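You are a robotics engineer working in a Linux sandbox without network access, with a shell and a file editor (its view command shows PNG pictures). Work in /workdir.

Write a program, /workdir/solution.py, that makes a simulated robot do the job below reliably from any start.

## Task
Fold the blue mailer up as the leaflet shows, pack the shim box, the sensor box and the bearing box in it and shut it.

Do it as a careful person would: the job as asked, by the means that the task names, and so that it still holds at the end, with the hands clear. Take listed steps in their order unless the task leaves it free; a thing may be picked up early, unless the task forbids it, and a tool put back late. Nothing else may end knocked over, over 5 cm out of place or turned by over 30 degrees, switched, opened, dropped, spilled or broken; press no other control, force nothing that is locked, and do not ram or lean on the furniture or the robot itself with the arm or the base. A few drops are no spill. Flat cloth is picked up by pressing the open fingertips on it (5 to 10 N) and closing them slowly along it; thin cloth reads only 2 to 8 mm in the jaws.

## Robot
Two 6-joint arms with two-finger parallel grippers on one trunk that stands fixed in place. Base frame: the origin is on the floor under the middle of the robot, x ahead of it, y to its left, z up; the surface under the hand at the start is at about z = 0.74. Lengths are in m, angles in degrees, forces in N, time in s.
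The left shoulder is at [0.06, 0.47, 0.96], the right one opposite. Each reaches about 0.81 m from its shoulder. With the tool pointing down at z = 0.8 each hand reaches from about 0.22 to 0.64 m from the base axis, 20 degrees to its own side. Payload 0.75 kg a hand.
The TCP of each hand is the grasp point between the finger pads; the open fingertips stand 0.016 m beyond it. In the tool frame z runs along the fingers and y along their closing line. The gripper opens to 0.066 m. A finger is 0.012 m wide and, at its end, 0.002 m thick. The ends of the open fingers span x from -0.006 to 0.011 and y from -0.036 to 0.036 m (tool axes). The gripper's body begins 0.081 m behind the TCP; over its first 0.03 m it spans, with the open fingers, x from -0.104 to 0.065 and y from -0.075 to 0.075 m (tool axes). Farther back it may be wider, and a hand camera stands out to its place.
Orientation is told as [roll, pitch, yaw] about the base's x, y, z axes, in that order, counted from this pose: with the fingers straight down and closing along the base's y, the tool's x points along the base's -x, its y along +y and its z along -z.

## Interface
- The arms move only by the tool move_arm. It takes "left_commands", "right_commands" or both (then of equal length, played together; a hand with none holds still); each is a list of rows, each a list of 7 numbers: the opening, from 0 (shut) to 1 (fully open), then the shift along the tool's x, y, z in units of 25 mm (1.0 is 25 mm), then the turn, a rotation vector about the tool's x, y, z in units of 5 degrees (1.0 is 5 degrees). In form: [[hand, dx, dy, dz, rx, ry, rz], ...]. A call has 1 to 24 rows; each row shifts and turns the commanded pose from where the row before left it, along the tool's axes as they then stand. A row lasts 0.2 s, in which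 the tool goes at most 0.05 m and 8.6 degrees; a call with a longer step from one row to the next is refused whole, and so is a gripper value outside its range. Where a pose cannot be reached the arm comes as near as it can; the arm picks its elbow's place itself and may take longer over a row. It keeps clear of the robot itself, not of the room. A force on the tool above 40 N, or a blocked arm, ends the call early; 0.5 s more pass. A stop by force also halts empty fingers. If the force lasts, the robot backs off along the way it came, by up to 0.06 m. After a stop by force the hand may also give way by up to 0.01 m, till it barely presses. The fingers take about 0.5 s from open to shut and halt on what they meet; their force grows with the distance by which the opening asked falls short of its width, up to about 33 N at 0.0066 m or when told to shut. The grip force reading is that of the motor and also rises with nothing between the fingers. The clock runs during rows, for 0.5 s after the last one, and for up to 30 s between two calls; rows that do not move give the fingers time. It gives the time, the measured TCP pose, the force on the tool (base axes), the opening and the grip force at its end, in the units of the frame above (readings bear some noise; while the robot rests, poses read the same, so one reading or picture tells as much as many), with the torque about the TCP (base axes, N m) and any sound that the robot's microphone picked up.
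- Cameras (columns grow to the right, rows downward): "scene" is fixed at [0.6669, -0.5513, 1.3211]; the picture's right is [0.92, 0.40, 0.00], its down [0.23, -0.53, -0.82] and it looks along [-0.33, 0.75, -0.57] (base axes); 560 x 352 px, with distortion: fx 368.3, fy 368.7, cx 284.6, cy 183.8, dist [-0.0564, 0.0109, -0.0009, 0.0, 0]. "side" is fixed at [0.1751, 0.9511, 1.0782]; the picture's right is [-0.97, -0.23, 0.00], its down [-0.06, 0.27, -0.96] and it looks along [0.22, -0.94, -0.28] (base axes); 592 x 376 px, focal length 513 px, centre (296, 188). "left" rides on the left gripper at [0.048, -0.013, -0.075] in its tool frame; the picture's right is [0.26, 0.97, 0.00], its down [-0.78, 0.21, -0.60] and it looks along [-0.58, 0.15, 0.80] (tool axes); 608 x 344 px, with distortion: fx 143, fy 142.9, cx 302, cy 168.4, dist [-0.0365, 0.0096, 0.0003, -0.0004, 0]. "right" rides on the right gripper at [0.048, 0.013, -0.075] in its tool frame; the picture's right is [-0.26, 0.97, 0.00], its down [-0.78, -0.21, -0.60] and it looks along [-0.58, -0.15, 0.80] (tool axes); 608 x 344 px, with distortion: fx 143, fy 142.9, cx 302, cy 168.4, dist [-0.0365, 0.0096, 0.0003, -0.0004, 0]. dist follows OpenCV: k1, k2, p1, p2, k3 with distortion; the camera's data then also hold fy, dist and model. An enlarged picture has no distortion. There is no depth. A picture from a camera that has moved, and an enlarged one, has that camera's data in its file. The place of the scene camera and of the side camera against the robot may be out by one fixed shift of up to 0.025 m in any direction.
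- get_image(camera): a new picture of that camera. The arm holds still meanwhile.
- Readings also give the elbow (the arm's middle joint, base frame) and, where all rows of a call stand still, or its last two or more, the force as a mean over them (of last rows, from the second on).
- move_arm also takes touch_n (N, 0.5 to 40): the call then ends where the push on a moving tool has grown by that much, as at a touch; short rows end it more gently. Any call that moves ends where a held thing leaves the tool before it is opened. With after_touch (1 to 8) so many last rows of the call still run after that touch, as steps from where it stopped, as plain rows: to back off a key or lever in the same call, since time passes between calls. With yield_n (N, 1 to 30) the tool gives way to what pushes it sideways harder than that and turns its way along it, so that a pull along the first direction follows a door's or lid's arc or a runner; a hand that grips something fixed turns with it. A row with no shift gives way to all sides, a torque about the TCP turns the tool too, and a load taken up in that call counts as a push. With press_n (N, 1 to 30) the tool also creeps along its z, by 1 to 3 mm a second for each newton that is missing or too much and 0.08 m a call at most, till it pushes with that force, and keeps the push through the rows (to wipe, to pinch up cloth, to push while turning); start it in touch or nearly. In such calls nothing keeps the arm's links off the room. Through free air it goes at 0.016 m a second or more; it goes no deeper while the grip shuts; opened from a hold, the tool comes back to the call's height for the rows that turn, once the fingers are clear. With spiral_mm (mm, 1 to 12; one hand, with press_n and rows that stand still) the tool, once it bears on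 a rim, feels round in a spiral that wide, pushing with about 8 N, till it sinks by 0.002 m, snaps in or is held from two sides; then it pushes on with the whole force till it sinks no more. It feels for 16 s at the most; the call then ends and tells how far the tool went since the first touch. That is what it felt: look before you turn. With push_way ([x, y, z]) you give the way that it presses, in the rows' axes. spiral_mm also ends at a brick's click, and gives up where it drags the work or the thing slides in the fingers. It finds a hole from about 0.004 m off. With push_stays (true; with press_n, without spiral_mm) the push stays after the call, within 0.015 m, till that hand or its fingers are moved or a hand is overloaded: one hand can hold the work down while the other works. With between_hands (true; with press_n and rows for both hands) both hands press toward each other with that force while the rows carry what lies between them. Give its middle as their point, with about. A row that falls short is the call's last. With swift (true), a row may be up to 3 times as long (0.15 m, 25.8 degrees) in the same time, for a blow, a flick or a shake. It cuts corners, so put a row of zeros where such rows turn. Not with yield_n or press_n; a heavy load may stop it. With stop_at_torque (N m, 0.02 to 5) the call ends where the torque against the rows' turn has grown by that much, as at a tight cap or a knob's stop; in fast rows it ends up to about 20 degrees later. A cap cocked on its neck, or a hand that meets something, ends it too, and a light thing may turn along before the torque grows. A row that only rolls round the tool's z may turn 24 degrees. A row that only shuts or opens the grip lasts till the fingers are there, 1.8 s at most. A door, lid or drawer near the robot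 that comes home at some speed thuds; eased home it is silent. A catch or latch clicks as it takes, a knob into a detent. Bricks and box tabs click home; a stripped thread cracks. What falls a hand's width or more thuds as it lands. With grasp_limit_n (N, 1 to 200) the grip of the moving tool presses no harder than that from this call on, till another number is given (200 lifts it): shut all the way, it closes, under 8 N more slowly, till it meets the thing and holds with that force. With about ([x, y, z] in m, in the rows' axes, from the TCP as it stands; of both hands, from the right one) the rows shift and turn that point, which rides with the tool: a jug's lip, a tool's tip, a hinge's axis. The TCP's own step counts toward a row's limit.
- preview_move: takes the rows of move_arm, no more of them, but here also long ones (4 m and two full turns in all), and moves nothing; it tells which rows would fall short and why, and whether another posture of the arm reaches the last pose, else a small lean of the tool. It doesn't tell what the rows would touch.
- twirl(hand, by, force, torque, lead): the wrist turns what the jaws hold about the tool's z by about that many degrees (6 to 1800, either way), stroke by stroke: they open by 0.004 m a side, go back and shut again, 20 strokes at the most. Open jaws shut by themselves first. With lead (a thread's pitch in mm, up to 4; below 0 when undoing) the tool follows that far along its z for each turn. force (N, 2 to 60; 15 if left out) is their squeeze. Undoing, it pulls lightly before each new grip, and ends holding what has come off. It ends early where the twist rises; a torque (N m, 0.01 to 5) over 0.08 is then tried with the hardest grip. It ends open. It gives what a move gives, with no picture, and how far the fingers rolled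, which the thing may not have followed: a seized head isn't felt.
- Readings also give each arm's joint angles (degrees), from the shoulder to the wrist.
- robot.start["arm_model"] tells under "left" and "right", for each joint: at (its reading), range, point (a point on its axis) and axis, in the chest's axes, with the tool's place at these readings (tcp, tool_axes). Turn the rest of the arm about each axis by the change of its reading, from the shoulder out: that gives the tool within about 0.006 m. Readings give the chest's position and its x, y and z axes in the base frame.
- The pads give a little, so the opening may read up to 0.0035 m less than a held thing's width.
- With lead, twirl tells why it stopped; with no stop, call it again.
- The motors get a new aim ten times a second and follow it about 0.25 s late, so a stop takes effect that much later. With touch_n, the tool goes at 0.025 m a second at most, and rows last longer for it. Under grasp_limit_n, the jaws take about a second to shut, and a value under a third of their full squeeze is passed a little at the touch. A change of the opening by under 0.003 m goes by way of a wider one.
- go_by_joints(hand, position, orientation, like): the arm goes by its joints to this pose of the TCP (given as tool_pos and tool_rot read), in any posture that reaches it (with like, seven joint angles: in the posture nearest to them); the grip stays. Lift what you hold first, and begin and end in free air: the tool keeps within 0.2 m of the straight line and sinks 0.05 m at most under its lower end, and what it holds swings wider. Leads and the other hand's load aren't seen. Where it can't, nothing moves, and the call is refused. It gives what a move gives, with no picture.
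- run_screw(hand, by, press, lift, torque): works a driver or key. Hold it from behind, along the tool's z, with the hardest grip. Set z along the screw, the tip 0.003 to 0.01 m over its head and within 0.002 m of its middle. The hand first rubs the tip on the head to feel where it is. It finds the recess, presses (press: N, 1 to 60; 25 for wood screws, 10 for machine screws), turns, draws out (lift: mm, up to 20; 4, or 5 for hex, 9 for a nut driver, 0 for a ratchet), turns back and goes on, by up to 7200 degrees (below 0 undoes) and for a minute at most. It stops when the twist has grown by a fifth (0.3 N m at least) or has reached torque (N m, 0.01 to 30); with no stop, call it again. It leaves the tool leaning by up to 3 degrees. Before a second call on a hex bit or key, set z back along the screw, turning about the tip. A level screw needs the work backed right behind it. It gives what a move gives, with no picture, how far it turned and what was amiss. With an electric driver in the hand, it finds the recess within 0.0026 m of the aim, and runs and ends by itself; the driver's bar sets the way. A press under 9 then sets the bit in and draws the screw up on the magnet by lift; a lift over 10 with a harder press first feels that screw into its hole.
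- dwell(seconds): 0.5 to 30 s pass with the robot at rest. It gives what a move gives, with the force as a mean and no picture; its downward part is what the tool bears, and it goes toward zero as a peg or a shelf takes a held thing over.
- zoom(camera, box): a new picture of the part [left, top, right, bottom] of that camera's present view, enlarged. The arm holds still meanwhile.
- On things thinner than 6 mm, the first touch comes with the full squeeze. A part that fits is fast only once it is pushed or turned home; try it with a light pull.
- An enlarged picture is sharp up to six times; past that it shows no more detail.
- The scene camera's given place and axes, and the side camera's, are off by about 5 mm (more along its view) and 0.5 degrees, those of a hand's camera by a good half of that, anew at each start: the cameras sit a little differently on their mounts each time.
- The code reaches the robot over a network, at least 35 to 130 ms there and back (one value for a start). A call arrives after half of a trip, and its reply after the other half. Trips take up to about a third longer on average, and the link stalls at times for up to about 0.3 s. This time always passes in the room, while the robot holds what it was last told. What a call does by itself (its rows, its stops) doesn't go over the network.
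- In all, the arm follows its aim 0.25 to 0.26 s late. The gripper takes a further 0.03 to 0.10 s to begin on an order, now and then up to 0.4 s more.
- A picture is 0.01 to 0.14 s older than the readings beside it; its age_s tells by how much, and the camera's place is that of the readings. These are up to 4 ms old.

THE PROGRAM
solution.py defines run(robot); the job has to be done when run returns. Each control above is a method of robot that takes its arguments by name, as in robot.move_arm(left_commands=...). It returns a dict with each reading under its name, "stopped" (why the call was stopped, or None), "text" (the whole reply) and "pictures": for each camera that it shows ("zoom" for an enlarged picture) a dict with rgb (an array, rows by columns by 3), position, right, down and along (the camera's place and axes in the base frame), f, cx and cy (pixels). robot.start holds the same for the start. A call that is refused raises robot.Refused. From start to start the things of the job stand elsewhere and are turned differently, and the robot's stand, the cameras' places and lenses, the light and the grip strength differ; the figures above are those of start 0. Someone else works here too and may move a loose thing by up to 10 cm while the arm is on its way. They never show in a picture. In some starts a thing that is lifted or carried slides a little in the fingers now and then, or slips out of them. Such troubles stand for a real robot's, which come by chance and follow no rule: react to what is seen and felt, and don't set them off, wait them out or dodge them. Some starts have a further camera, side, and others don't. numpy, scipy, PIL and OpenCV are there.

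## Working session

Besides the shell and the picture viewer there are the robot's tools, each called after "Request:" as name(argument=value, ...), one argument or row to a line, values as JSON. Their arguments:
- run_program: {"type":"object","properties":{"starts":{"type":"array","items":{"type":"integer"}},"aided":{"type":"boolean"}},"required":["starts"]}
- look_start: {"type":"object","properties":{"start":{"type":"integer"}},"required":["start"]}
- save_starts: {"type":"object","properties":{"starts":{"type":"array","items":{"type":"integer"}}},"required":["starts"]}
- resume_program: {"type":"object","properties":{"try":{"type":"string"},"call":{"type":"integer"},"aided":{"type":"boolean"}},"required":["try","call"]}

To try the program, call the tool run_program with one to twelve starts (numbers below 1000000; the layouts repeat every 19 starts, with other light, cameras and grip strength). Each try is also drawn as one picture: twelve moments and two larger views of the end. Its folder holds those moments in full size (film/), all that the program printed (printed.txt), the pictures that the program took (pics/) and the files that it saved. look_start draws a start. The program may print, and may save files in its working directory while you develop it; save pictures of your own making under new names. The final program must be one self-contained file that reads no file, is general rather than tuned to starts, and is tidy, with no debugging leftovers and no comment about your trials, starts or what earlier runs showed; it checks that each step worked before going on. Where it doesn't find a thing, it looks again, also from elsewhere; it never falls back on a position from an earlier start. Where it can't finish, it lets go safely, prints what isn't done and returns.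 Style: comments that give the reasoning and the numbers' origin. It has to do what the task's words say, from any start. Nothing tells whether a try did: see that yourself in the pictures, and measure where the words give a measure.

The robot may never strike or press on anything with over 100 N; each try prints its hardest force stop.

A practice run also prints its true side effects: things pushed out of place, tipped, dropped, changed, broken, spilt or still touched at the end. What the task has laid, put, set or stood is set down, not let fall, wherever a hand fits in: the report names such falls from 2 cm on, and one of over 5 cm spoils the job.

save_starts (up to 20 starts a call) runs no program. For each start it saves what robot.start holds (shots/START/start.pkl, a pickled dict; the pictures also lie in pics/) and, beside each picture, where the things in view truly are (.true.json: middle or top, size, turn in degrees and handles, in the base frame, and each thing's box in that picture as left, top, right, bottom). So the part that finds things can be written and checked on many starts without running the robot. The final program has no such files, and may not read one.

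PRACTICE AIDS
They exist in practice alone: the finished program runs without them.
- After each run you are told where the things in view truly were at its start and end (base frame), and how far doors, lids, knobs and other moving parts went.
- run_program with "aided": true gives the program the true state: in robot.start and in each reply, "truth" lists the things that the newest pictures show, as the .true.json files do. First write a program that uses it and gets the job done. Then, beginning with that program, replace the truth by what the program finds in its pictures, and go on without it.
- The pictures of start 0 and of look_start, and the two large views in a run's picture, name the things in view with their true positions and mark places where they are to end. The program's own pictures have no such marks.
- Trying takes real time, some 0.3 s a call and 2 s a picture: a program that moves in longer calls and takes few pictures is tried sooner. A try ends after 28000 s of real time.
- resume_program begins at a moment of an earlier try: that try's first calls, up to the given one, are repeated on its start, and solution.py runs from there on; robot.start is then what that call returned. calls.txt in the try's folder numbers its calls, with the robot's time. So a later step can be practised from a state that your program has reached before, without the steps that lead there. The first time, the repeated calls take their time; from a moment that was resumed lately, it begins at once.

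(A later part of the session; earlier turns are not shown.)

```bash
cd /workdir; ls; ls src dev; wc -l src/*
```

```text
__pycache__
build.sh
dev
out.sh
pics
runs
shots
solution.py
src
start0
v
dev:
an3.py
an3b.py
blank0.py
dry.py
e1.py
e2.py
env1.py
fit1.py
fit2.py
fit3.py
fit4.py
fit5.py
fitf.py
fitf2.py
fitf3.py
fitf4.py
fitf5.py
fitk.py
harness.py
kin.py
lib.py
mkck.py
model.py
p1.py
p2.py
p3.py
p4.py
p5.py
p6.py
p7.py
plan.py
plot.py
rig0.py
show.py
tr.py
v
vis0.py
x1.py
x10.py
x11.py
x12.py
x13.py
x14.py
x15.py
x16.py
x17.py
x18.py
x19.py
x2.py
x3.py
x4.py
x5.py
x6.py
x7.py
x8.py
x9.py

src:
a_geom.py
b_camera.py
c_blank.py
d_rig.py
e_fold.py
f_walls.py
g_ears.py
  153 src/a_geom.py
  112 src/b_camera.py
  139 src/c_blank.py
  241 src/d_rig.py
   65 src/e_fold.py
  123 src/f_walls.py
   43 src/g_ears.py
  876 total
```

```bash
cd /workdir; cat src/a_geom.py src/c_blank.py
```

```text
import cv2
import numpy as np
from scipy.ndimage import map_coordinates
from scipy.optimize import least_squares

# All lengths are in mm and all angles in degrees; the robot's metres are converted on the way in.
SIDE = {"left": 1, "right": -1}
OTHER = {"left": "right", "right": "left"}
TABLE = 740.0
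X, Y, Z = np.eye(3)


class GiveUp(Exception):
    """A step did not work and cannot be put right."""


# ---------------------------------------------------------------- geometry

def vec(*values):
    return np.array(values, float)


def unit(v):
    return np.asarray(v, float) / np.linalg.norm(v)


def sind(a):
    return np.sin(np.radians(a))


def cosd(a):
    return np.cos(np.radians(a))


def wrap(a):
    return (a + 180) % 360 - 180


def rot(w):
    """Rotation matrix of a rotation vector."""
    return cv2.Rodrigues(np.radians(np.asarray(w, float)))[0]


def rotvec(R):
    return np.degrees(cv2.Rodrigues(np.ascontiguousarray(R[:3, :3]))[0].ravel())


def pose(R=np.eye(3), p=(0, 0, 0)):
    T = np.eye(4)
    T[:3, :3], T[:3, 3] = R, p
    return T


def inv(T):
    return pose(T[:3, :3].T, -T[:3, :3].T @ T[:3, 3])


def at(T, points):
    return np.asarray(points, float) @ T[:3, :3].T + T[:3, 3]


def nudge(x):
    """Small pose from a shift and a rotation vector."""
    return pose(rot(x[3:6]), x[:3])


def apart(A, B):
    """Shift and rotation vector that lead from pose A to pose B, in A's axes."""
    D = inv(A) @ B
    return np.r_[D[:3, 3], rotvec(D)]


def turn_about(point, w):
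    R = rot(w)
    return pose(R, point - R @ point)


def blend(A, B, t):
    return pose(A[:3, :3] @ rot(t * apart(A, B)[3:]), A[:3, 3] + t * (B[:3, 3] - A[:3, 3]))


def on_table(x, y, yaw):
    return pose(rot(yaw * Z), (x, y, TABLE))


def heading(T):
    return np.degrees(np.arctan2(T[1, 0], T[0, 0]))


# ---------------------------------------------------------------- arm kinematics

DOWN = np.diag([-1.0, 1, -1])           # the tool's axes at roll = pitch = yaw = 0
# From robot.start["arm_model"] with all joints turned back to zero: the arm then stands
# straight up, with a 59.5 mm crank at the elbow.
CRANK, UPPER, FORE, HAND = 59.5, 300.0, 300.0, 199.7
LIMITS = np.array([[-175, 175], [-104, 70], [2, 178], [-175, 175], [-105, 126], [-175, 175]])


def shoulder(h):
    return vec(60, 470 * SIDE[h], 960)


def links(h, q):
    """Elbow, wrist and tool pose at the six joint angles q."""
    s = -SIDE[h]
    R = rot(s * q[0] * Z) @ rot(q[1] * Y)
    elbow = shoulder(h) + R @ (CRANK, 0, UPPER)
    R = R @ rot(q[2] * Y)
    wrist = elbow + FORE * R[:, 2]
    R = R @ rot(s * q[3] * Z) @ rot(q[4] * Y) @ rot(s * q[5] * Z)
    return elbow, wrist, pose(R, wrist + HAND * R[:, 2])


def forward(h, q):
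    return links(h, q)[2]


def inverse(h, T):
    """Joint angles for a tool pose, elbow up and wrist bent down; at full stretch if it is too far."""
    s, R = -SIDE[h], T[:3, :3]
    w = T[:3, 3] - HAND * R[:, 2] - shoulder(h)
    upper, crank = np.hypot(CRANK, UPPER), np.arctan2(CRANK, UPPER)
    bend = np.arccos(np.clip((w @ w - upper ** 2 - FORE ** 2) / (2 * upper * FORE), -1, 1))
    rise = np.arctan2(FORE * np.sin(bend), upper + FORE * np.cos(bend))
    q1, q2, q3 = np.degrees([np.arctan2(w[1], w[0]),
                             np.arctan2(np.hypot(w[0], w[1]), w[2]) - rise - crank, bend + crank])
    M = (rot(q1 * Z) @ rot((q2 + q3) * Y)).T @ R
    q4, q5, q6 = np.degrees([np.arctan2(M[1, 2], M[0, 2]), np.arccos(np.clip(M[2, 2], -1, 1)),
                             np.arctan2(M[2, 1], -M[2, 0])])
    return vec(s * q1, q2, q3, s * q4, q5, s * q6)


def slack(h, T):
    """Degrees to the nearest joint limit, to a straight elbow or to a straight wrist."""
    q = inverse(h, T)
    return min((q - LIMITS[:, 0]).min(), (LIMITS[:, 1] - q).min(), q[2] - 15, q[4] - 8)


def tilted(toward, tilt, yaw):
    """Tool axes: pointing down with this yaw, then swung by tilt so that the fingers point
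    toward that compass direction."""
    return rot(tilt * vec(sind(toward), -cosd(toward), 0)) @ rot(yaw * Z) @ DOWN


def tip(finger=0, gap=0.0):
    """Middle of a fingertip's edge in the tool frame: finger is +1 or -1 along y, 0 for shut jaws."""
    return vec(3.3, finger * gap / 2, 16)


def placed(R, point, part=tip()):
    """The tool pose with axes R that brings this part of the tool to the point."""
    return pose(R, np.asarray(point, float) - R @ part)


# ---------------------------------------------------------------- the flat blank

# The mailer's frame: origin on the table under the middle of its floor, x toward the lid, y to the
# left. Its left half's outline was measured in a rectified, enlarged picture.
CARD = 3.0
HALF_OUTLINE = [
    (-129.5, 10.5), (-129.5, 90), (-127, 90), (-125.5, 117), (-111.5, 142.5), (-64.5, 142.5), (-60, 138),
    (-58, 138), (-58, 167), (-53.7, 167), (-51, 245), (51, 245), (53.7, 167), (58, 167), (58, 138), (60, 138),
    (64.5, 142.5), (111.5, 142.5), (125.5, 117), (127, 90), (129.5, 90), (129.5, 82.5), (131.5, 82.5),
    (132.7, 90), (137.6, 104), (148.8, 120), (163, 134), (178.5, 146.2), (210.5, 146.2), (232, 82.5),
    (239.3, 82.5), (239.3, 77.7), (283.5, 77.7), (292, 76), (299, 71.3), (303.8, 64), (305.5, 55.7)]
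OUTLINE = np.array(HALF_OUTLINE + [(x, -y) for x, y in HALF_OUTLINE[::-1]])


def both_halves(points):
    return points + [(x, -y) for x, y in points[::-1]]


def make_panels():
    """Each panel's parent, a point on its crease, the axis about which it folds up and its outline."""
    panels = {
        "floor": (None, None, None, both_halves([(-56.5, 93.2), (56.5, 93.2)])),
        "front wall": ("floor", (-56.5, 0), Y, both_halves([(-129.5, 90), (-56.5, 90)])),
        "back wall": ("floor", (56.5, 0), -Y, both_halves([(56.5, 90), (129.5, 90)])),
        "lid": ("back wall", (129.5, 0), -Y, both_halves([(129.5, 82.5), (239.3, 82.5)])),
        "tuck flap": ("lid", (239.3, 0), -Y, both_halves(
            [(239.3, 77.7), (283.5, 77.7), (292, 76), (299, 71.3), (303.8, 64), (305.5, 55.7)]))}
    ear = [(60, 90), (60, 138), (64.5, 142.5), (111.5, 142.5), (125.5, 117), (127, 90)]
    wing = [(131.5, 82.5), (132.7, 90), (137.6, 104), (148.8, 120), (163, 134), (178.5, 146.2), (210.5, 146.2),
            (232, 82.5)]
    for h, s in SIDE.items():
        for name, parent, crease, points in (
                ("front ear", "front wall", 90, [(-x, y) for x, y in ear[::-1]]),
                ("back ear", "back wall", 90, ear),
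                ("lid wing", "lid", 82.2, wing),
                ("outer wall", "floor", 93.2, [(-58, 93.2), (-58, 166.2), (58, 166.2), (58, 93.2)]),
                ("wall top", h + " outer wall", 166.2, [(-53.7, 166.2), (-53.7, 173.1), (53.7, 173.1), (53.7, 166.2)]),
                ("inner wall", h + " wall top", 173.1, [(-53.7, 173.1), (-51, 245), (51, 245), (53.7, 173.1)])):
            panels[h + " " + name] = (parent, (0, s * crease), s * X, [(x, s * y) for x, y in points][::s])
    return panels


PANELS = make_panels()


class Mailer:
    """Where the mailer lies and how far each crease stands folded."""

    def __init__(self, T):
        self.T = T
        self.angles = dict.fromkeys(list(PANELS)[1:], 0.0)

    def frame(self, name, bent={}):
        """Takes a point of the flat blank to where this panel has it, with these creases bent anew."""
        parent, crease, axis, _ = PANELS[name]
        if parent is None:
            return self.T
        return self.frame(parent, bent) @ turn_about(vec(*crease, CARD / 2), bent.get(name, self.angles[name]) * axis)

    def tool(self, h, toward, tilt, yaw, roll=0):
        """Tool axes against the mailer, given for the left hand and mirrored for the right."""
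        s = SIDE[h]
        return self.T[:3, :3] @ tilted(s * toward, tilt, s * yaw) @ rot(s * roll * Z)


def outline_samples():
    """Points every 4 mm on the outline's longer edges (not on the tabs), with outward normals."""
    rows = []
    for a, b in zip(OUTLINE, OUTLINE[1:]):
        length, t = np.linalg.norm(b - a), unit(b - a)
        for s in np.arange(3, length - 2.9, 4):
            x, y = a + s * t
            if not (abs(y) > 244 and 17 < abs(x) < 43):
                rows.append([(x, y, 0), (-t[1], t[0], 0)])
    return np.array(rows).transpose(1, 0, 2)


RIM, RIM_OUT = outline_samples()


def blueness(r, b):
    """About +0.3 on the card and -0.3 on the table top, in any of the lights."""
    return (b - r) / (b + r + 20)


def table_grid(step, x=(50, 800), y=(-620, 620), z=TABLE):
    xs, ys = np.meshgrid(np.arange(*x, step), np.arange(*y, step))
    return np.dstack([xs, ys, np.full(xs.shape, z)])


def spot_blank(view, near=None):
    """Rough pose of the flat blank and the share of it that agrees: the outline's best match in the
    picture seen from above. Blue counts for a pose inside the outline and against it outside, table
    colour the other way round, and whatever hides the table (the dark arms) not at all."""
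    step, half = 4, 85
    if near is None:
        grid, yaws = table_grid(step, (-250, 950), (-750, 750)), np.arange(-180, 180, 3.0)
    else:
        grid = table_grid(step, near[0, 3] + vec(-400, 400), near[1, 3] + vec(-400, 400))
        yaws = heading(near) + np.arange(-10, 11, 2.0)
    top = view.from_above(grid)
    blue = blueness(top[..., 0], top[..., 2])
    evidence = np.float32(blue > 0.15) - np.float32(blue < -0.15)
    best = (None, -np.inf)
    for yaw in yaws:
        inside = np.zeros((2 * half + 1,) * 2, np.uint8)
        cv2.fillPoly(inside, [np.int32(np.round(OUTLINE @ rot(yaw * Z)[:2, :2].T / step) + half)], 1)
        template = np.float32(2.0 * inside - cv2.dilate(inside, np.ones((11, 11), np.uint8)))
        _, score, _, (i, j) = cv2.minMaxLoc(cv2.matchTemplate(evidence, template, cv2.TM_CCORR))
        if score / np.abs(template).sum() > best[1]:
            best = (on_table(*grid[j + half, i + half, :2], yaw), score / np.abs(template).sum())
    return best


def fit_blank(view, T, reaches=(16, 12, 8, 5, 3, 3), spread=(20, 3.5)):
    """The camera's pose in the flat blank's frame, starting from T, with its information matrix."""
    x = np.zeros(6)
    for reach in reaches:
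        now = T @ nudge(x)
        # Where the cut edge faces the camera, its foot borders on the table; elsewhere its top does.
        points = RIM + np.outer(((now[:3, 3] - RIM) * RIM_OUT).sum(1) < 0, CARD * Z)
        px, n = view.across(points, np.cross(RIM_OUT, Z), RIM_OUT, now)
        steps = np.arange(-reach - 4, reach + 4.1, 0.5)
        r, _, b = view.sample(px[:, None] + steps[:, None] * n[:, None])
        blue, allowed = blueness(r, b), np.zeros(r.shape, bool)
        allowed[:, 8:-8] = (blue[:, :-16] > 0.1) & (blue[:, 15:-1] < -0.08) & (blue[:, 12:-4] < -0.05) \
            & (r[:, 12:-4] > 60)
        offset, ok = steepest(r, allowed, steps, reach, 15)
        ok &= view.within(px)
        if ok.sum() < 30:
            return None
        P, seen, n = points[ok], (px + offset[:, None] * n)[ok], n[ok]

        def errors(x):
            return ((view.project(P, T @ nudge(x)) - seen) * n).sum(1)
        x, info = refine(errors, x, np.repeat(np.float64(spread), 3), max(0.5, reach / 4))
    return (T @ nudge(x), info) if np.median(np.abs(errors(x))) < 0.4 else None
```

```bash
cd /workdir; cat src/d_rig.py
```

```text
# ---------------------------------------------------------------- the arms

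# Fitted to where the joints come to rest: each stops short of its command by FRICTION, against
# its last movement, and hangs off it by SAG per metre of the lever that the hand's weight has on it;
# the friction too grows with that lever. STIFFNESS (N m per radian) is the slope of the force
# reading against each joint's lag.
FRICTION = vec(0.14, 0.1, 0.3, 0.21, 0.23, 0.23)
FRICTION_GROWTH = vec(0, 1.5, 0.63, 0, 0, 0)
SAG = vec(0, 2.04, 1.1, 6.1, 1.0, 0)
WEIGHT_AT = vec(0, 0, -142)
STIFFNESS = vec(65, 280, 280, 20, 100, 10)
FULL_GAP = 66.0
ROW = 0.2
NO_PUSH = np.zeros(3)


class Arm:
    """One arm: what it was told, what it reads and where it truly is."""

    def __init__(self, h, reading):
        self.h = h
        self.error = np.zeros(12)       # joint offsets, shift of the arm's foot, shift of the tool
        self.mount = mount(h)
        self.bias = np.zeros(6)
        self.part = tip()               # the point of the tool that pushes
        self.update(reading)
        self.restart()
        # At the start the arm hangs about 6 mm under a command that points straight down.
        self.command = pose(DOWN, self.read[:3, 3] + (1, 0, 6))

    def update(self, reading):
        roll, pitch, yaw = reading[self.h + "_tool_rot"]
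        self.read = pose(rot(yaw * Z) @ rot(pitch * Y) @ rot(roll * X) @ DOWN,
                         1000 * np.array(reading[self.h + "_tool_pos"]))
        self.q = inverse(self.h, self.read)
        self.gap = 1000 * reading[self.h + "_finger_gap"]
        self.force = np.array(reading[self.h + "_wrist_force"])

    def restart(self):
        """After a stop, the robot's command is the pose that it reads."""
        self.command, self.aim, self.aim_gap = self.read, self.T, min(self.gap, FULL_GAP)
        self.q_aim, self.drag, self.push = self.q, np.zeros(6), NO_PUSH

    def true(self, q, error=None):
        e = self.error if error is None else error
        return pose(p=e[6:9]) @ forward(self.h, q + e[:6]) @ pose(p=e[9:])

    def joints(self, T):
        """The readings at which the tool truly has the pose T."""
        e = self.error
        return inverse(self.h, pose(p=-e[6:9]) @ T @ pose(p=-e[9:])) - e[:6]

    @property
    def T(self):
        return self.true(self.q)

    def levers(self, q, point):
        """How far this point of the tool goes for each joint, in metres per radian."""
        here = at(forward(self.h, q), point)
        return np.array([at(forward(self.h, q + 0.01 * e), point) - here for e in np.eye(6)]) / np.radians(10)

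    def give(self, way):
        """How far the pushing part gives way to a force along this direction, in mm per newton."""
        return 1000 * ((self.levers(self.q, self.part) @ way) ** 2 / STIFFNESS).sum()

    def lead(self, q):
        """How far the joints' commands must lie from q to hold the arm there with its push."""
        lever = self.levers(q, WEIGHT_AT)[:, 2]
        return self.bias + SAG * lever + (FRICTION + FRICTION_GROWTH * np.abs(lever)) * self.drag \
            + np.degrees(self.levers(q, self.part) @ self.push / STIFFNESS)

    def learn(self, joints=True, share=0.45):
        """In free air, what is left between aim and reading is partly an error of the lead."""
        self.bias = np.clip(self.bias + joints * share * np.clip(self.q_aim - self.q, -0.8, 0.8), -1.5, 1.5)

    def from_here(self):
        """Plan on from where the tool is, not from where it was meant to be."""
        self.aim, self.q_aim = self.T, self.q

    def row(self, T, gap):
        """The row of move_arm that aims the tool at T, leading each joint by its friction."""
        q = self.joints(T)
        if (q < LIMITS[:, 0]).any() or (q > LIMITS[:, 1]).any() or q[2] < 12:
            raise GiveUp("the %s hand cannot reach %s" % (self.h, np.round(T[:3, 3])))
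        self.drag = np.clip(self.drag + (q - self.q_aim) / 0.1, -1, 1)
        step = apart(self.command, forward(self.h, q + self.lead(q)))
        step /= max(1, np.linalg.norm(step[:3]) / 49, np.linalg.norm(step[3:]) / 8.5)
        self.command = self.command @ nudge(step)
        self.aim, self.q_aim, self.aim_gap = T, q, gap
        return [float(np.clip(gap / FULL_GAP, 0, 1))] + (step / vec(25, 25, 25, 5, 5, 5)).tolist()


class Rig:
    """Both arms and the cameras, in the true base frame."""

    def __init__(self, robot):
        self.robot = robot
        self.arms = {h: Arm(h, robot.start) for h in SIDE}
        self.scene_fix = np.eye(4)
        self.heard = ""

    def __getitem__(self, h):
        return self.arms[h]

    def take(self, reading):
        for arm in self.arms.values():
            arm.update(reading)
        self.heard += reading["text"]
        return reading

    def move(self, ways, speed=120.0, spin=35.0, free=True, least=0.2, squeeze=None):
        """Lead the hands through their waypoints together. ways maps a hand to a list of poses,
        (pose, gap) or (pose, gap, push); lists are of equal length. Speeds are per second, and a leg
        lasts least seconds or more. free tells that the hands end on nothing firmer than a flap."""
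        rows, before = {h: [] for h in ways}, {h: self[h].q for h in ways}
        for legs in zip(*ways.values()):
            starts = [(self[h].aim, self[h].aim_gap, self[h].push) for h in ways]
            ends = [(leg if isinstance(leg, tuple) else (leg,)) for leg in legs]
            ends = [end + start[len(end):] for start, end in zip(starts, ends)]
            steps = [apart(start[0], end[0]) for start, end in zip(starts, ends)]
            seconds = max(max(np.linalg.norm(s[:3]) / speed, np.linalg.norm(s[3:]) / spin, least) for s in steps)
            count = int(np.ceil(seconds / ROW - 1e-6))
            for h, (A, gap_a, push_a), (B, gap_b, push_b) in zip(ways, starts, ends):
                for t in np.arange(1, count + 1) / count:
                    self[h].push = push_a + t * (push_b - push_a)
                    rows[h].append(self[h].row(blend(A, B, t), gap_a + t * (gap_b - gap_a)))
        for i in range(0, len(rows[h]), 24):
            order = {h + "_commands": rows[h][i:i + 24] for h in ways}
            if squeeze:
                order["grasp_limit_n"] = squeeze
            reading = self.take(self.robot.move_arm(**order))
            if reading["stopped"]:
                for arm in self.arms.values():
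                    arm.restart()
                raise GiveUp("a move was stopped: %s" % reading["stopped"])
            if "out of reach" in reading["text"]:
                raise GiveUp("a move fell short")
        for h in ways:
            if free and not self[h].push.any():
                self[h].learn((self[h].q - before[h]) * self[h].drag > 0.3)
                self[h].q_aim = self[h].q

    def travel(self, goals, speed=220.0):
        """Through free air to these (pose, gap), joint by joint: a straight path may pass a straight wrist."""
        ways = {}
        for h, (T, gap) in goals.items():
            arm = self[h]
            ways[h] = [(arm.true(q), gap) for q in np.linspace(arm.joints(arm.aim), arm.joints(T), 7)[1:-1]] + [(T, gap)]
        self.move(ways, speed, 40)

    def wait(self, seconds):
        self.take(self.robot.dwell(seconds=float(seconds)))

    def settle(self, *hands, within=0.8):
        """In free air: correct what friction has left between the tools and their aims."""
        biases = {h: self[h].bias for h in hands}
        for _ in range(3):
            off = [h for h in hands if np.linalg.norm(apart(self[h].T, self[h].aim)[:3]) > within]
            if off:
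                self.move({h: [self[h].aim] for h in off}, free=False)
            for h in off:
                self[h].learn()
                self[h].q_aim = self[h].q
        for h in hands:
            self[h].bias = biases[h]

    def hold(self, poses, newtons=8.0):
        """Come down from just above these poses until the fingertips rest on the card, and keep it down.
        The push is given to the joints as torques: a command straight down would drag the card along."""
        self.move({h: [pose(p=7 * Z) @ T] for h, T in poses.items()}, 60)
        self.move({h: [pose(p=-2.5 * Z) @ T] for h, T in poses.items()}, 20, free=False)
        for h in poses:
            self[h].from_here()
            self[h].drag, self[h].push = np.zeros(6), -newtons * Z
        self.move({h: [self[h].aim] * 2 for h in poses})

    def let_up(self, *hands, by=25.0):
        """End a hold and rise straight up."""
        for h in hands:
            self[h].from_here()
            self[h].push = np.zeros(3)
        self.move({h: [self[h].aim, pose(p=by * Z) @ self[h].aim] for h in hands}, 80)

    def look(self, camera, box=None):
        """A picture, with the camera's pose as well as it is known."""
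        if box is None:
            view = View(self.robot.get_image(camera=camera)["pictures"][camera])
        else:
            view = View(self.robot.zoom(camera=camera, box=[int(b) for b in box])["pictures"]["zoom"])
        if camera in SIDE:
            view.T = self[camera].T @ self[camera].mount
        elif camera == "scene":
            view.T = self.scene_fix @ view.T
        return view


def parked(h):
    """Beside the work, high enough to pass over anything on the table."""
    return placed(tilted(0, 0, -40 * SIDE[h]), (310, 340 * SIDE[h], 960))


def calibrate(rig, blank):
    """Each hand looks at the flat blank from several poses. One fit then gives the blank's pose and
    the errors of both arms, so that the fingertips are known against the card to about 1 mm."""
    sights = []
    for h, s in SIDE.items():
        arm, views, qs = rig[h], [], []
        # x and y of the fingertips from the blank's middle, their height, and the tool's lean and yaw
        for x, y, z, toward, tilt, yaw in (
                (40, 150, 110, -60, 5, -30), (50, 60, 120, -10, 30, 20), (130, 60, 110, -60, 25, -30),
                (60, -20, 90, -90, 40, -80), (30, 60, 100, -150, 25, -130), (50, 170, 90, -120, 10, -170)):
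            point = blank[:3, 3] + (x, s * y, z)
            point[0], point[1] = max(point[0], 320), s * max(s * point[1], y - 40)
            rig.move({h: [placed(tilted(s * toward, tilt, s * yaw), point)]}, 200, 40)
            views.append(rig.look(h))
            qs.append(arm.q)
        rig.move({h: [parked(h)]}, 200, 40)
        arm.mount = find_mount(h, views, arm.gap)
        for view, q in zip(views, qs):
            view.T = arm.true(q) @ arm.mount
            fit = fit_blank(view, inv(spot_blank(view, blank)[0]) @ view.T)
            if fit:
                # 0.5 mm and 0.1 degrees of play in the joints come on top of the picture's own error
                spread = np.linalg.inv(fit[1]) + np.diag(np.repeat([0.5, 0.1], 3) ** 2)
                sights.append((h, q, fit[0], np.linalg.cholesky(np.linalg.inv(spread)).T))
        if sum(sight[0] == h for sight in sights) < 4:
            raise GiveUp("the %s hand's camera cannot make out the blank" % h)
    spread = np.r_[np.tile([1, 1, 1, 2, 2, 5, 2, 2, 2, 0.7, 0.7, 0.7], 2), 30, 30, 5]

    def errors(x):
        place = blank @ pose(rot(x[26] * Z), (x[24], x[25], 0))
        return np.concatenate([x / spread] + [
            weight @ apart(seen, inv(place) @ rig[h].true(q, x[:12] if h == "left" else x[12:24]) @ rig[h].mount)
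            for h, q, seen, weight in sights])
    x = least_squares(errors, least_squares(errors, np.zeros(27)).x, loss="soft_l1", f_scale=1.5).x
    rig["left"].error, rig["right"].error = x[:12], x[12:24]
    for arm in rig.arms.values():
        arm.aim = arm.true(arm.q_aim)
    return blank @ pose(rot(x[26] * Z), (x[24], x[25], 0))
```

```bash
cd /workdir; cat src/e_fold.py src/f_walls.py src/g_ears.py
```

```text
# ---------------------------------------------------------------- ways of working the card

def shift_blank(rig, mailer, goal, spots):
    """Slide the mailer to goal under a fingertip of each hand: the pads grip the card far better
    than the table does, so the hands' readings also tell where it has got to. Of the spots, given
    for the left half, each hand takes the one nearest to x = 340, well within reach and off the trunk."""
    poses = {h: placed(tilted(-80 * s, 18, -20 * s),
                       min((at(mailer.T, (x, s * y, CARD + 0.7)) for x, y in spots), key=lambda p: abs(p[0] - 340)))
             for h, s in SIDE.items()}
    rig.move({h: [(pose(p=50 * Z) @ poses[h], 0)] for h in SIDE}, 200, 50)
    rig.hold(poses, 5)
    before = np.array([at(inv(mailer.T) @ rig[h].T, tip()) for h in SIDE])
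    # The table's drag (friction about 0.5) is given to the joints too, or the fingers would dig in.
    way = np.array([at(blend(mailer.T, goal, t), before) for t in np.linspace(0, 1, 6)])
    rig.move({h: [(placed(poses[h][:3, :3], b), 0, 3 * (b - a) / (np.linalg.norm(b - a) + 1) - 5 * Z)
                  for a, b in zip(way[:-1, k], way[1:, k])] for k, h in enumerate(SIDE)}, 40)
    after = np.array([at(rig[h].T, tip()) for h in SIDE])
    yaw = np.degrees(np.diff([np.arctan2(*(p[0] - p[1])[1::-1]) for p in (before, after)]))[0]
    mailer.T = on_table(*(after.mean(0) - rot(yaw * Z) @ before.mean(0))[:2], yaw)
    rig.let_up(*SIDE, by=50)


def lift_edge(rig, h, edge, length, tilt, angle, seconds, newtons):
    """Raise a flat flap by its cut edge and keep it up till its crease has taken a set; tells whether
    it stayed up. edge is a frame at the foot of the edge, with x outward. One fingertip lands on the
    table just outside, closes on the edge with a limited force, and rises with it by friction. The
    other finger either stands on the card behind the crease (tilt None) or hovers over the flap."""
    arm, clear, axis = rig[h], 3.0, edge[:3, 1]
    lean = np.degrees(2.8 / FULL_GAP) if tilt is None else tilt
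    R = max((edge[:3, :3] @ rot(lean * Y) @ rot(yaw * Z) @ DOWN for yaw in (90, -90)),
            key=lambda R: -abs(inverse(h, placed(R, edge[:3, 3]))[5]))
    finger = np.sign(R[:, 1] @ edge[:3, 0])

    def to(z):
        return placed(R, at(edge, (clear, 0, z)), tip(finger, FULL_GAP))
    rig.move({h: [(to(35), FULL_GAP)]}, 200, 50)
    rig.move({h: [to(8)]}, 60)
    rig.settle(h, within=1.5)
    rig.move({h: [to(-2)]}, 15, free=False)
    arm.from_here()
    T, shut = arm.T, FULL_GAP - 14
    if tilt is None:
        arm.part, arm.drag, arm.push = tip(-finger, FULL_GAP), np.zeros(6), -10 * Z
        pivot = at(T, arm.part)
        T = pose(p=-clear / 2 * edge[:3, 0]) @ T
        rig.move({h: [(turn_about(pivot, 0.5 * axis) @ T, shut)] + [turn_about(pivot, 0.5 * axis) @ T] * 4},
                 free=False, squeeze=newtons)
        way = [turn_about(pivot, -a * length / (FULL_GAP - clear) * axis) @ T for a in np.linspace(0, angle, 9)[1:]]
    else:
        shut = FULL_GAP - 22
        rig.move({h: [(T, shut)] + [T] * 6}, free=False, squeeze=newtons)
        way = [turn_about(at(edge, (-length, 0, CARD / 2)), -a * axis) @ T for a in np.linspace(0, angle, 9)[1:]]
    try:
        rig.move({h: way}, 20, 10, free=False)
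        if arm.gap > shut + 2:
            rig.wait(seconds)
    except GiveUp:
        pass
    held = arm.gap > shut + 2
    arm.from_here()
    arm.part, arm.push = tip(), NO_PUSH
    rig.move({h: [(arm.aim, FULL_GAP), pose(p=15 * Z + 6 * edge[:3, 0]) @ arm.aim]}, 60, free=False, least=0.4)
    return held


# ---------------------------------------------------------------- front and back wall

SET = 0.58      # a crease that is held bent for 12 s keeps this share of the angle


def lean_on(rig, h, steps, newtons=0.0, speed=30):
    """Lead a fingertip through steps of (pose, gap, normal) against a springy flap. The arm is softer
    than the crease, so the push along the normal is raised by what the last step fell short."""
    arm = rig[h]
    for T, gap, normal in steps:
        arm.part = arm.part * (1, 0, 1) + np.sign(arm.part) * Y * gap / 2
        rig.move({h: [(T, gap, newtons * normal)]}, speed, 20, free=False)
        short = normal @ (at(arm.aim, arm.part) - at(arm.T, arm.part))
        newtons = float(np.clip(newtons + 0.7 * short / arm.give(normal), 0, 12))
        trace(rig, "lean F%.1f" % newtons)
    return newtons


def along(table, x):
    """The table's other columns, interpolated at x in its first."""
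    table = np.array(table, float)
    return [np.interp(x, table[:, 0], column) for column in table.T[1:]]


# The left hand as a fork, one finger behind the wall's left end and the ear between the fingers:
# wall angle, then the tool's direction, tilt, roll and opening that keep it off the table and the lid.
FORK = {"back wall": [(0, -90, 60, 0, 66), (12, -90, 65, 5, 66), (25, -95, 72, 20, 66), (40, -100, 75, 35, 66),
                      (60, -100, 76, 55, 66), (80, -96, 74, 75, 66), (98, -95, 71, 92, 66), (112, -95, 67, 92, 66),
                      (134, -95, 65, 93, 66), (144, -99, 59, 100, 66), (160, -95, 52, 102, 66)],
        "front wall": [(0, -90, 60, 0, 66), (12, -90, 64, -5, 66), (25, -85, 68, -20, 66), (40, -80, 70, -35, 66),
                       (60, -80, 67, -55, 66), (80, -84, 63, -75, 66), (98, -85, 61, -90, 66), (112, -85, 59, -90, 56),
                       (126, -82, 56, -90, 46), (140, -80, 52, -90, 36), (160, -80, 46, -90, 30)]}


def fork(mailer, wall, angle, y=82, z=0, r=57):
    """Pose, opening and push direction of the fork with its fingertip r up the wall's outer face."""
    toward, tilt, roll, gap = along(FORK[wall], angle)
    frame = mailer.frame(wall, {wall: angle})
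    point = at(frame, (np.sign(PANELS[wall][1][0]) * (56.5 + r), y, z))
    # Past upright the push turns downward, so that the table's friction alone can hold the mailer.
    way = mailer.frame(wall, {wall: np.interp(angle, (0, 80, 104, 130, 160), (0, 80, 136, 168, 173))})[:3, 2]
    return placed(mailer.tool("left", toward, tilt, toward + 90, roll), point, tip(1, gap)), gap, way


def hold_floor(rig, mailer, h, spot, lean, newtons=16):
    T = placed(mailer.tool(h, *lean), at(mailer.T, (*spot, CARD + 1.5)))
    rig.travel({h: (pose(p=40 * Z) @ T, 0)})
    rig.hold({h: T}, newtons)


def fork_under(rig, mailer, wall, spot, lean):
    """Slide a finger under the raised left ear and on under the flat wall."""
    arm, end = rig["left"], np.sign(PANELS[wall][1][0])
    arm.part = tip(1, FULL_GAP)

    def to(y, tilt, z):
        return placed(mailer.tool("left", -90, tilt, 0), at(mailer.T, (104 * end, y, z)), arm.part)
    rig.move({"left": [to(155, 30, 25), to(152, 60, 10), to(150, 60, 3)]}, 80)
    rig.settle("left")
    hold_floor(rig, mailer, "right", spot, lean, 14)
    rig.move({"left": [fork(mailer, wall, 0, 125, 3, 52)[0],
                       (fork(mailer, wall, 0, 88, 3, 52)[0], FULL_GAP, -1.5 * mailer.T[:3, 1])]}, 30, free=False)


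def fork_in(rig, mailer, wall):
    angle = mailer.angles[wall] - 7
    rig["left"].part = tip(1, FULL_GAP)
    out, gap, _ = fork(mailer, wall, angle, y=175)
    rig.travel({"left": (pose(p=50 * Z) @ out, gap)})
    rig.move({"left": [out, fork(mailer, wall, angle)[0]]}, 80)


def fork_out(rig, mailer, wall, held):
    """Let the wall spring back from where it was held, and draw the fork out sideways."""
    mailer.angles[wall] = SET * held
    T, gap, way = fork(mailer, wall, (held + 2 * SET * held) / 3)
    rig.move({"left": [(T, gap, way), (*fork(mailer, wall, SET * held)[:2], NO_PUSH)]}, 40, 20, free=False)
    out = fork(mailer, wall, SET * held - 7, y=175)[0]
    rig.move({"left": [fork(mailer, wall, SET * held - 7)[0], out, pose(p=70 * Z) @ out]}, 100)
    rig["left"].part = tip()


def drag(rig, mailer, h, shift):
    """The hand that holds the floor down slides the mailer along."""
    arm = rig[h]
    arm.from_here()
    start = arm.aim
    rig.move({h: [(pose(p=0.1 * shift) @ start, 0, 6 * unit(shift) - 12 * Z), pose(p=shift) @ start]}, 35, free=False)
    mailer.T = pose(p=(at(arm.T, tip()) - at(start, tip())) * (1, 1, 0)) @ mailer.T


def overbend(rig, mailer, wall, spot, lean, angle):
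    """Bend a raised wall far over the floor, so that it springs back to upright."""
    arm, helper, end = rig["left"], rig["right"], np.sign(PANELS[wall][1][0])
    hold_floor(rig, mailer, "right", spot, lean, 22)
    grip, y, r = helper.T, 82, 62
    fork_in(rig, mailer, wall)
    lean_on(rig, "left", [fork(mailer, wall, a, r=r) for a in
                          np.r_[np.arange(mailer.angles[wall] + 8, 94, 12), 100]])

    def press(a, newtons):
        T, gap, way = fork(mailer, wall, a, y, r=r)
        arm.part = tip(1, gap)
        return T, gap, newtons * way

    def felt():
        """The wall's angle and the fingertip's place on it; the tip's corner stands 3 mm proud."""
        x, y, z = at(inv(mailer.T @ pose(p=(56.5 * end, 0, CARD / 2))) @ arm.T, arm.part)
        return np.degrees(np.arctan2(z, x * end) + 3 / np.hypot(x, z)), y, np.hypot(x, z)
    newtons = 6.0
    for a in (110, 122, 134, 143) + (angle,) * 5:
        rig.move({"left": [press(a - 2, newtons)]}, 15, 10, free=False)
        rig.wait(1.5)
        mailer.T, grip = pose(p=(at(helper.T, tip()) - at(grip, tip())) * (1, 1, 0)) @ mailer.T, helper.T
        trace(rig, "F%.1f felt %.0f" % (newtons, felt()[0]))
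        newtons = float(np.clip(newtons + 0.5 * (a - felt()[0]) + 2.5 * (a < angle), 5, 22))
    held = felt()[0]
    snap(rig, at(mailer.T, (0, 0, 70)), "scene", 260)
    rig.move({"left": [press(135, 6), press(122, 3)]}, 45, 30, free=False)
    fork_out(rig, mailer, wall, held)
    rig.let_up("right")


# ---------------------------------------------------------------- the ears

def beside(mailer, h):
    """Above the side flap and ahead of the lid's wing: from here a hand gets anywhere without brushing the card."""
    return placed(mailer.tool(h, -70, 25, -130), at(mailer.T, (-35, 200 * SIDE[h], 150)))


def fold_ear(rig, mailer, h, wall):
    """The open hand comes from the side. Its inner finger sweeps the ear round; then the jaws pinch
    ear and wall together, so that the ear is overbent and the wall is put upright at the same time."""
    arm, s, end = rig[h], SIDE[h], np.sign(PANELS[wall][1][0])
    R = mailer.tool(h, -88, 66, 2, 88) if end > 0 else mailer.tool(h, -88, 52, 2, -88)
    inner = np.sign(-end * R[:, 1] @ mailer.T[:3, 0])
    ear = "%s %s ear" % (h, wall.split()[0])

    def step(angle, pinch, radius=36.0):
        frame = mailer.frame(ear, {ear: angle, wall: 91 if pinch else 86})
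        point = at(frame, (end * (56.5 + 40), s * (90 + radius), -1))
        gap = radius * sind(angle) + 5 if pinch else FULL_GAP
        newtons = max(0, angle) / 40
        push = newtons * (-s * sind(angle) * mailer.T[:3, 1] if pinch else frame[:3, 2])
        return placed(R, point, tip(inner, gap)), gap, push
    start = step(-28, False, 44)[0]
    rig.travel({h: (pose(p=60 * s * mailer.T[:3, 1] + 70 * Z) @ start, FULL_GAP)})
    rig.move({h: [pose(p=30 * s * mailer.T[:3, 1]) @ start, start]}, 100)
    arm.part = tip(inner, FULL_GAP)
    for a, r in ((0, 44), (25, 42), (50, 39), (75, 36), (100, 36)):
        rig.move({h: [step(a, False, r)]}, 30, free=False)
        trace(rig, "sweep %d" % a)
    arm.part = tip()
    for a in (118, 140, 160, 175):
        rig.move({h: [step(a, True)]}, 25, free=False, least=0.6, squeeze=200)
        trace(rig, "pinch %d gap %.0f" % (a, arm.gap))
    rig.wait(7)
    trace(rig, "held gap %.0f" % arm.gap)
    snap(rig, at(mailer.T, (0, 60 * s, 50)), "scene", 170)
    rig.move({h: [step(a, True)[:2] + (NO_PUSH,) for a in (150, 125, 105, 90)]}, 30, free=False, least=0.6)
    trace(rig, "released")
    mailer.angles[ear] = 95
    out = pose(p=75 * s * mailer.T[:3, 1]) @ arm.aim
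    rig.move({h: [out, pose(p=40 * s * mailer.T[:3, 1] + 60 * Z) @ out]}, 100)
```

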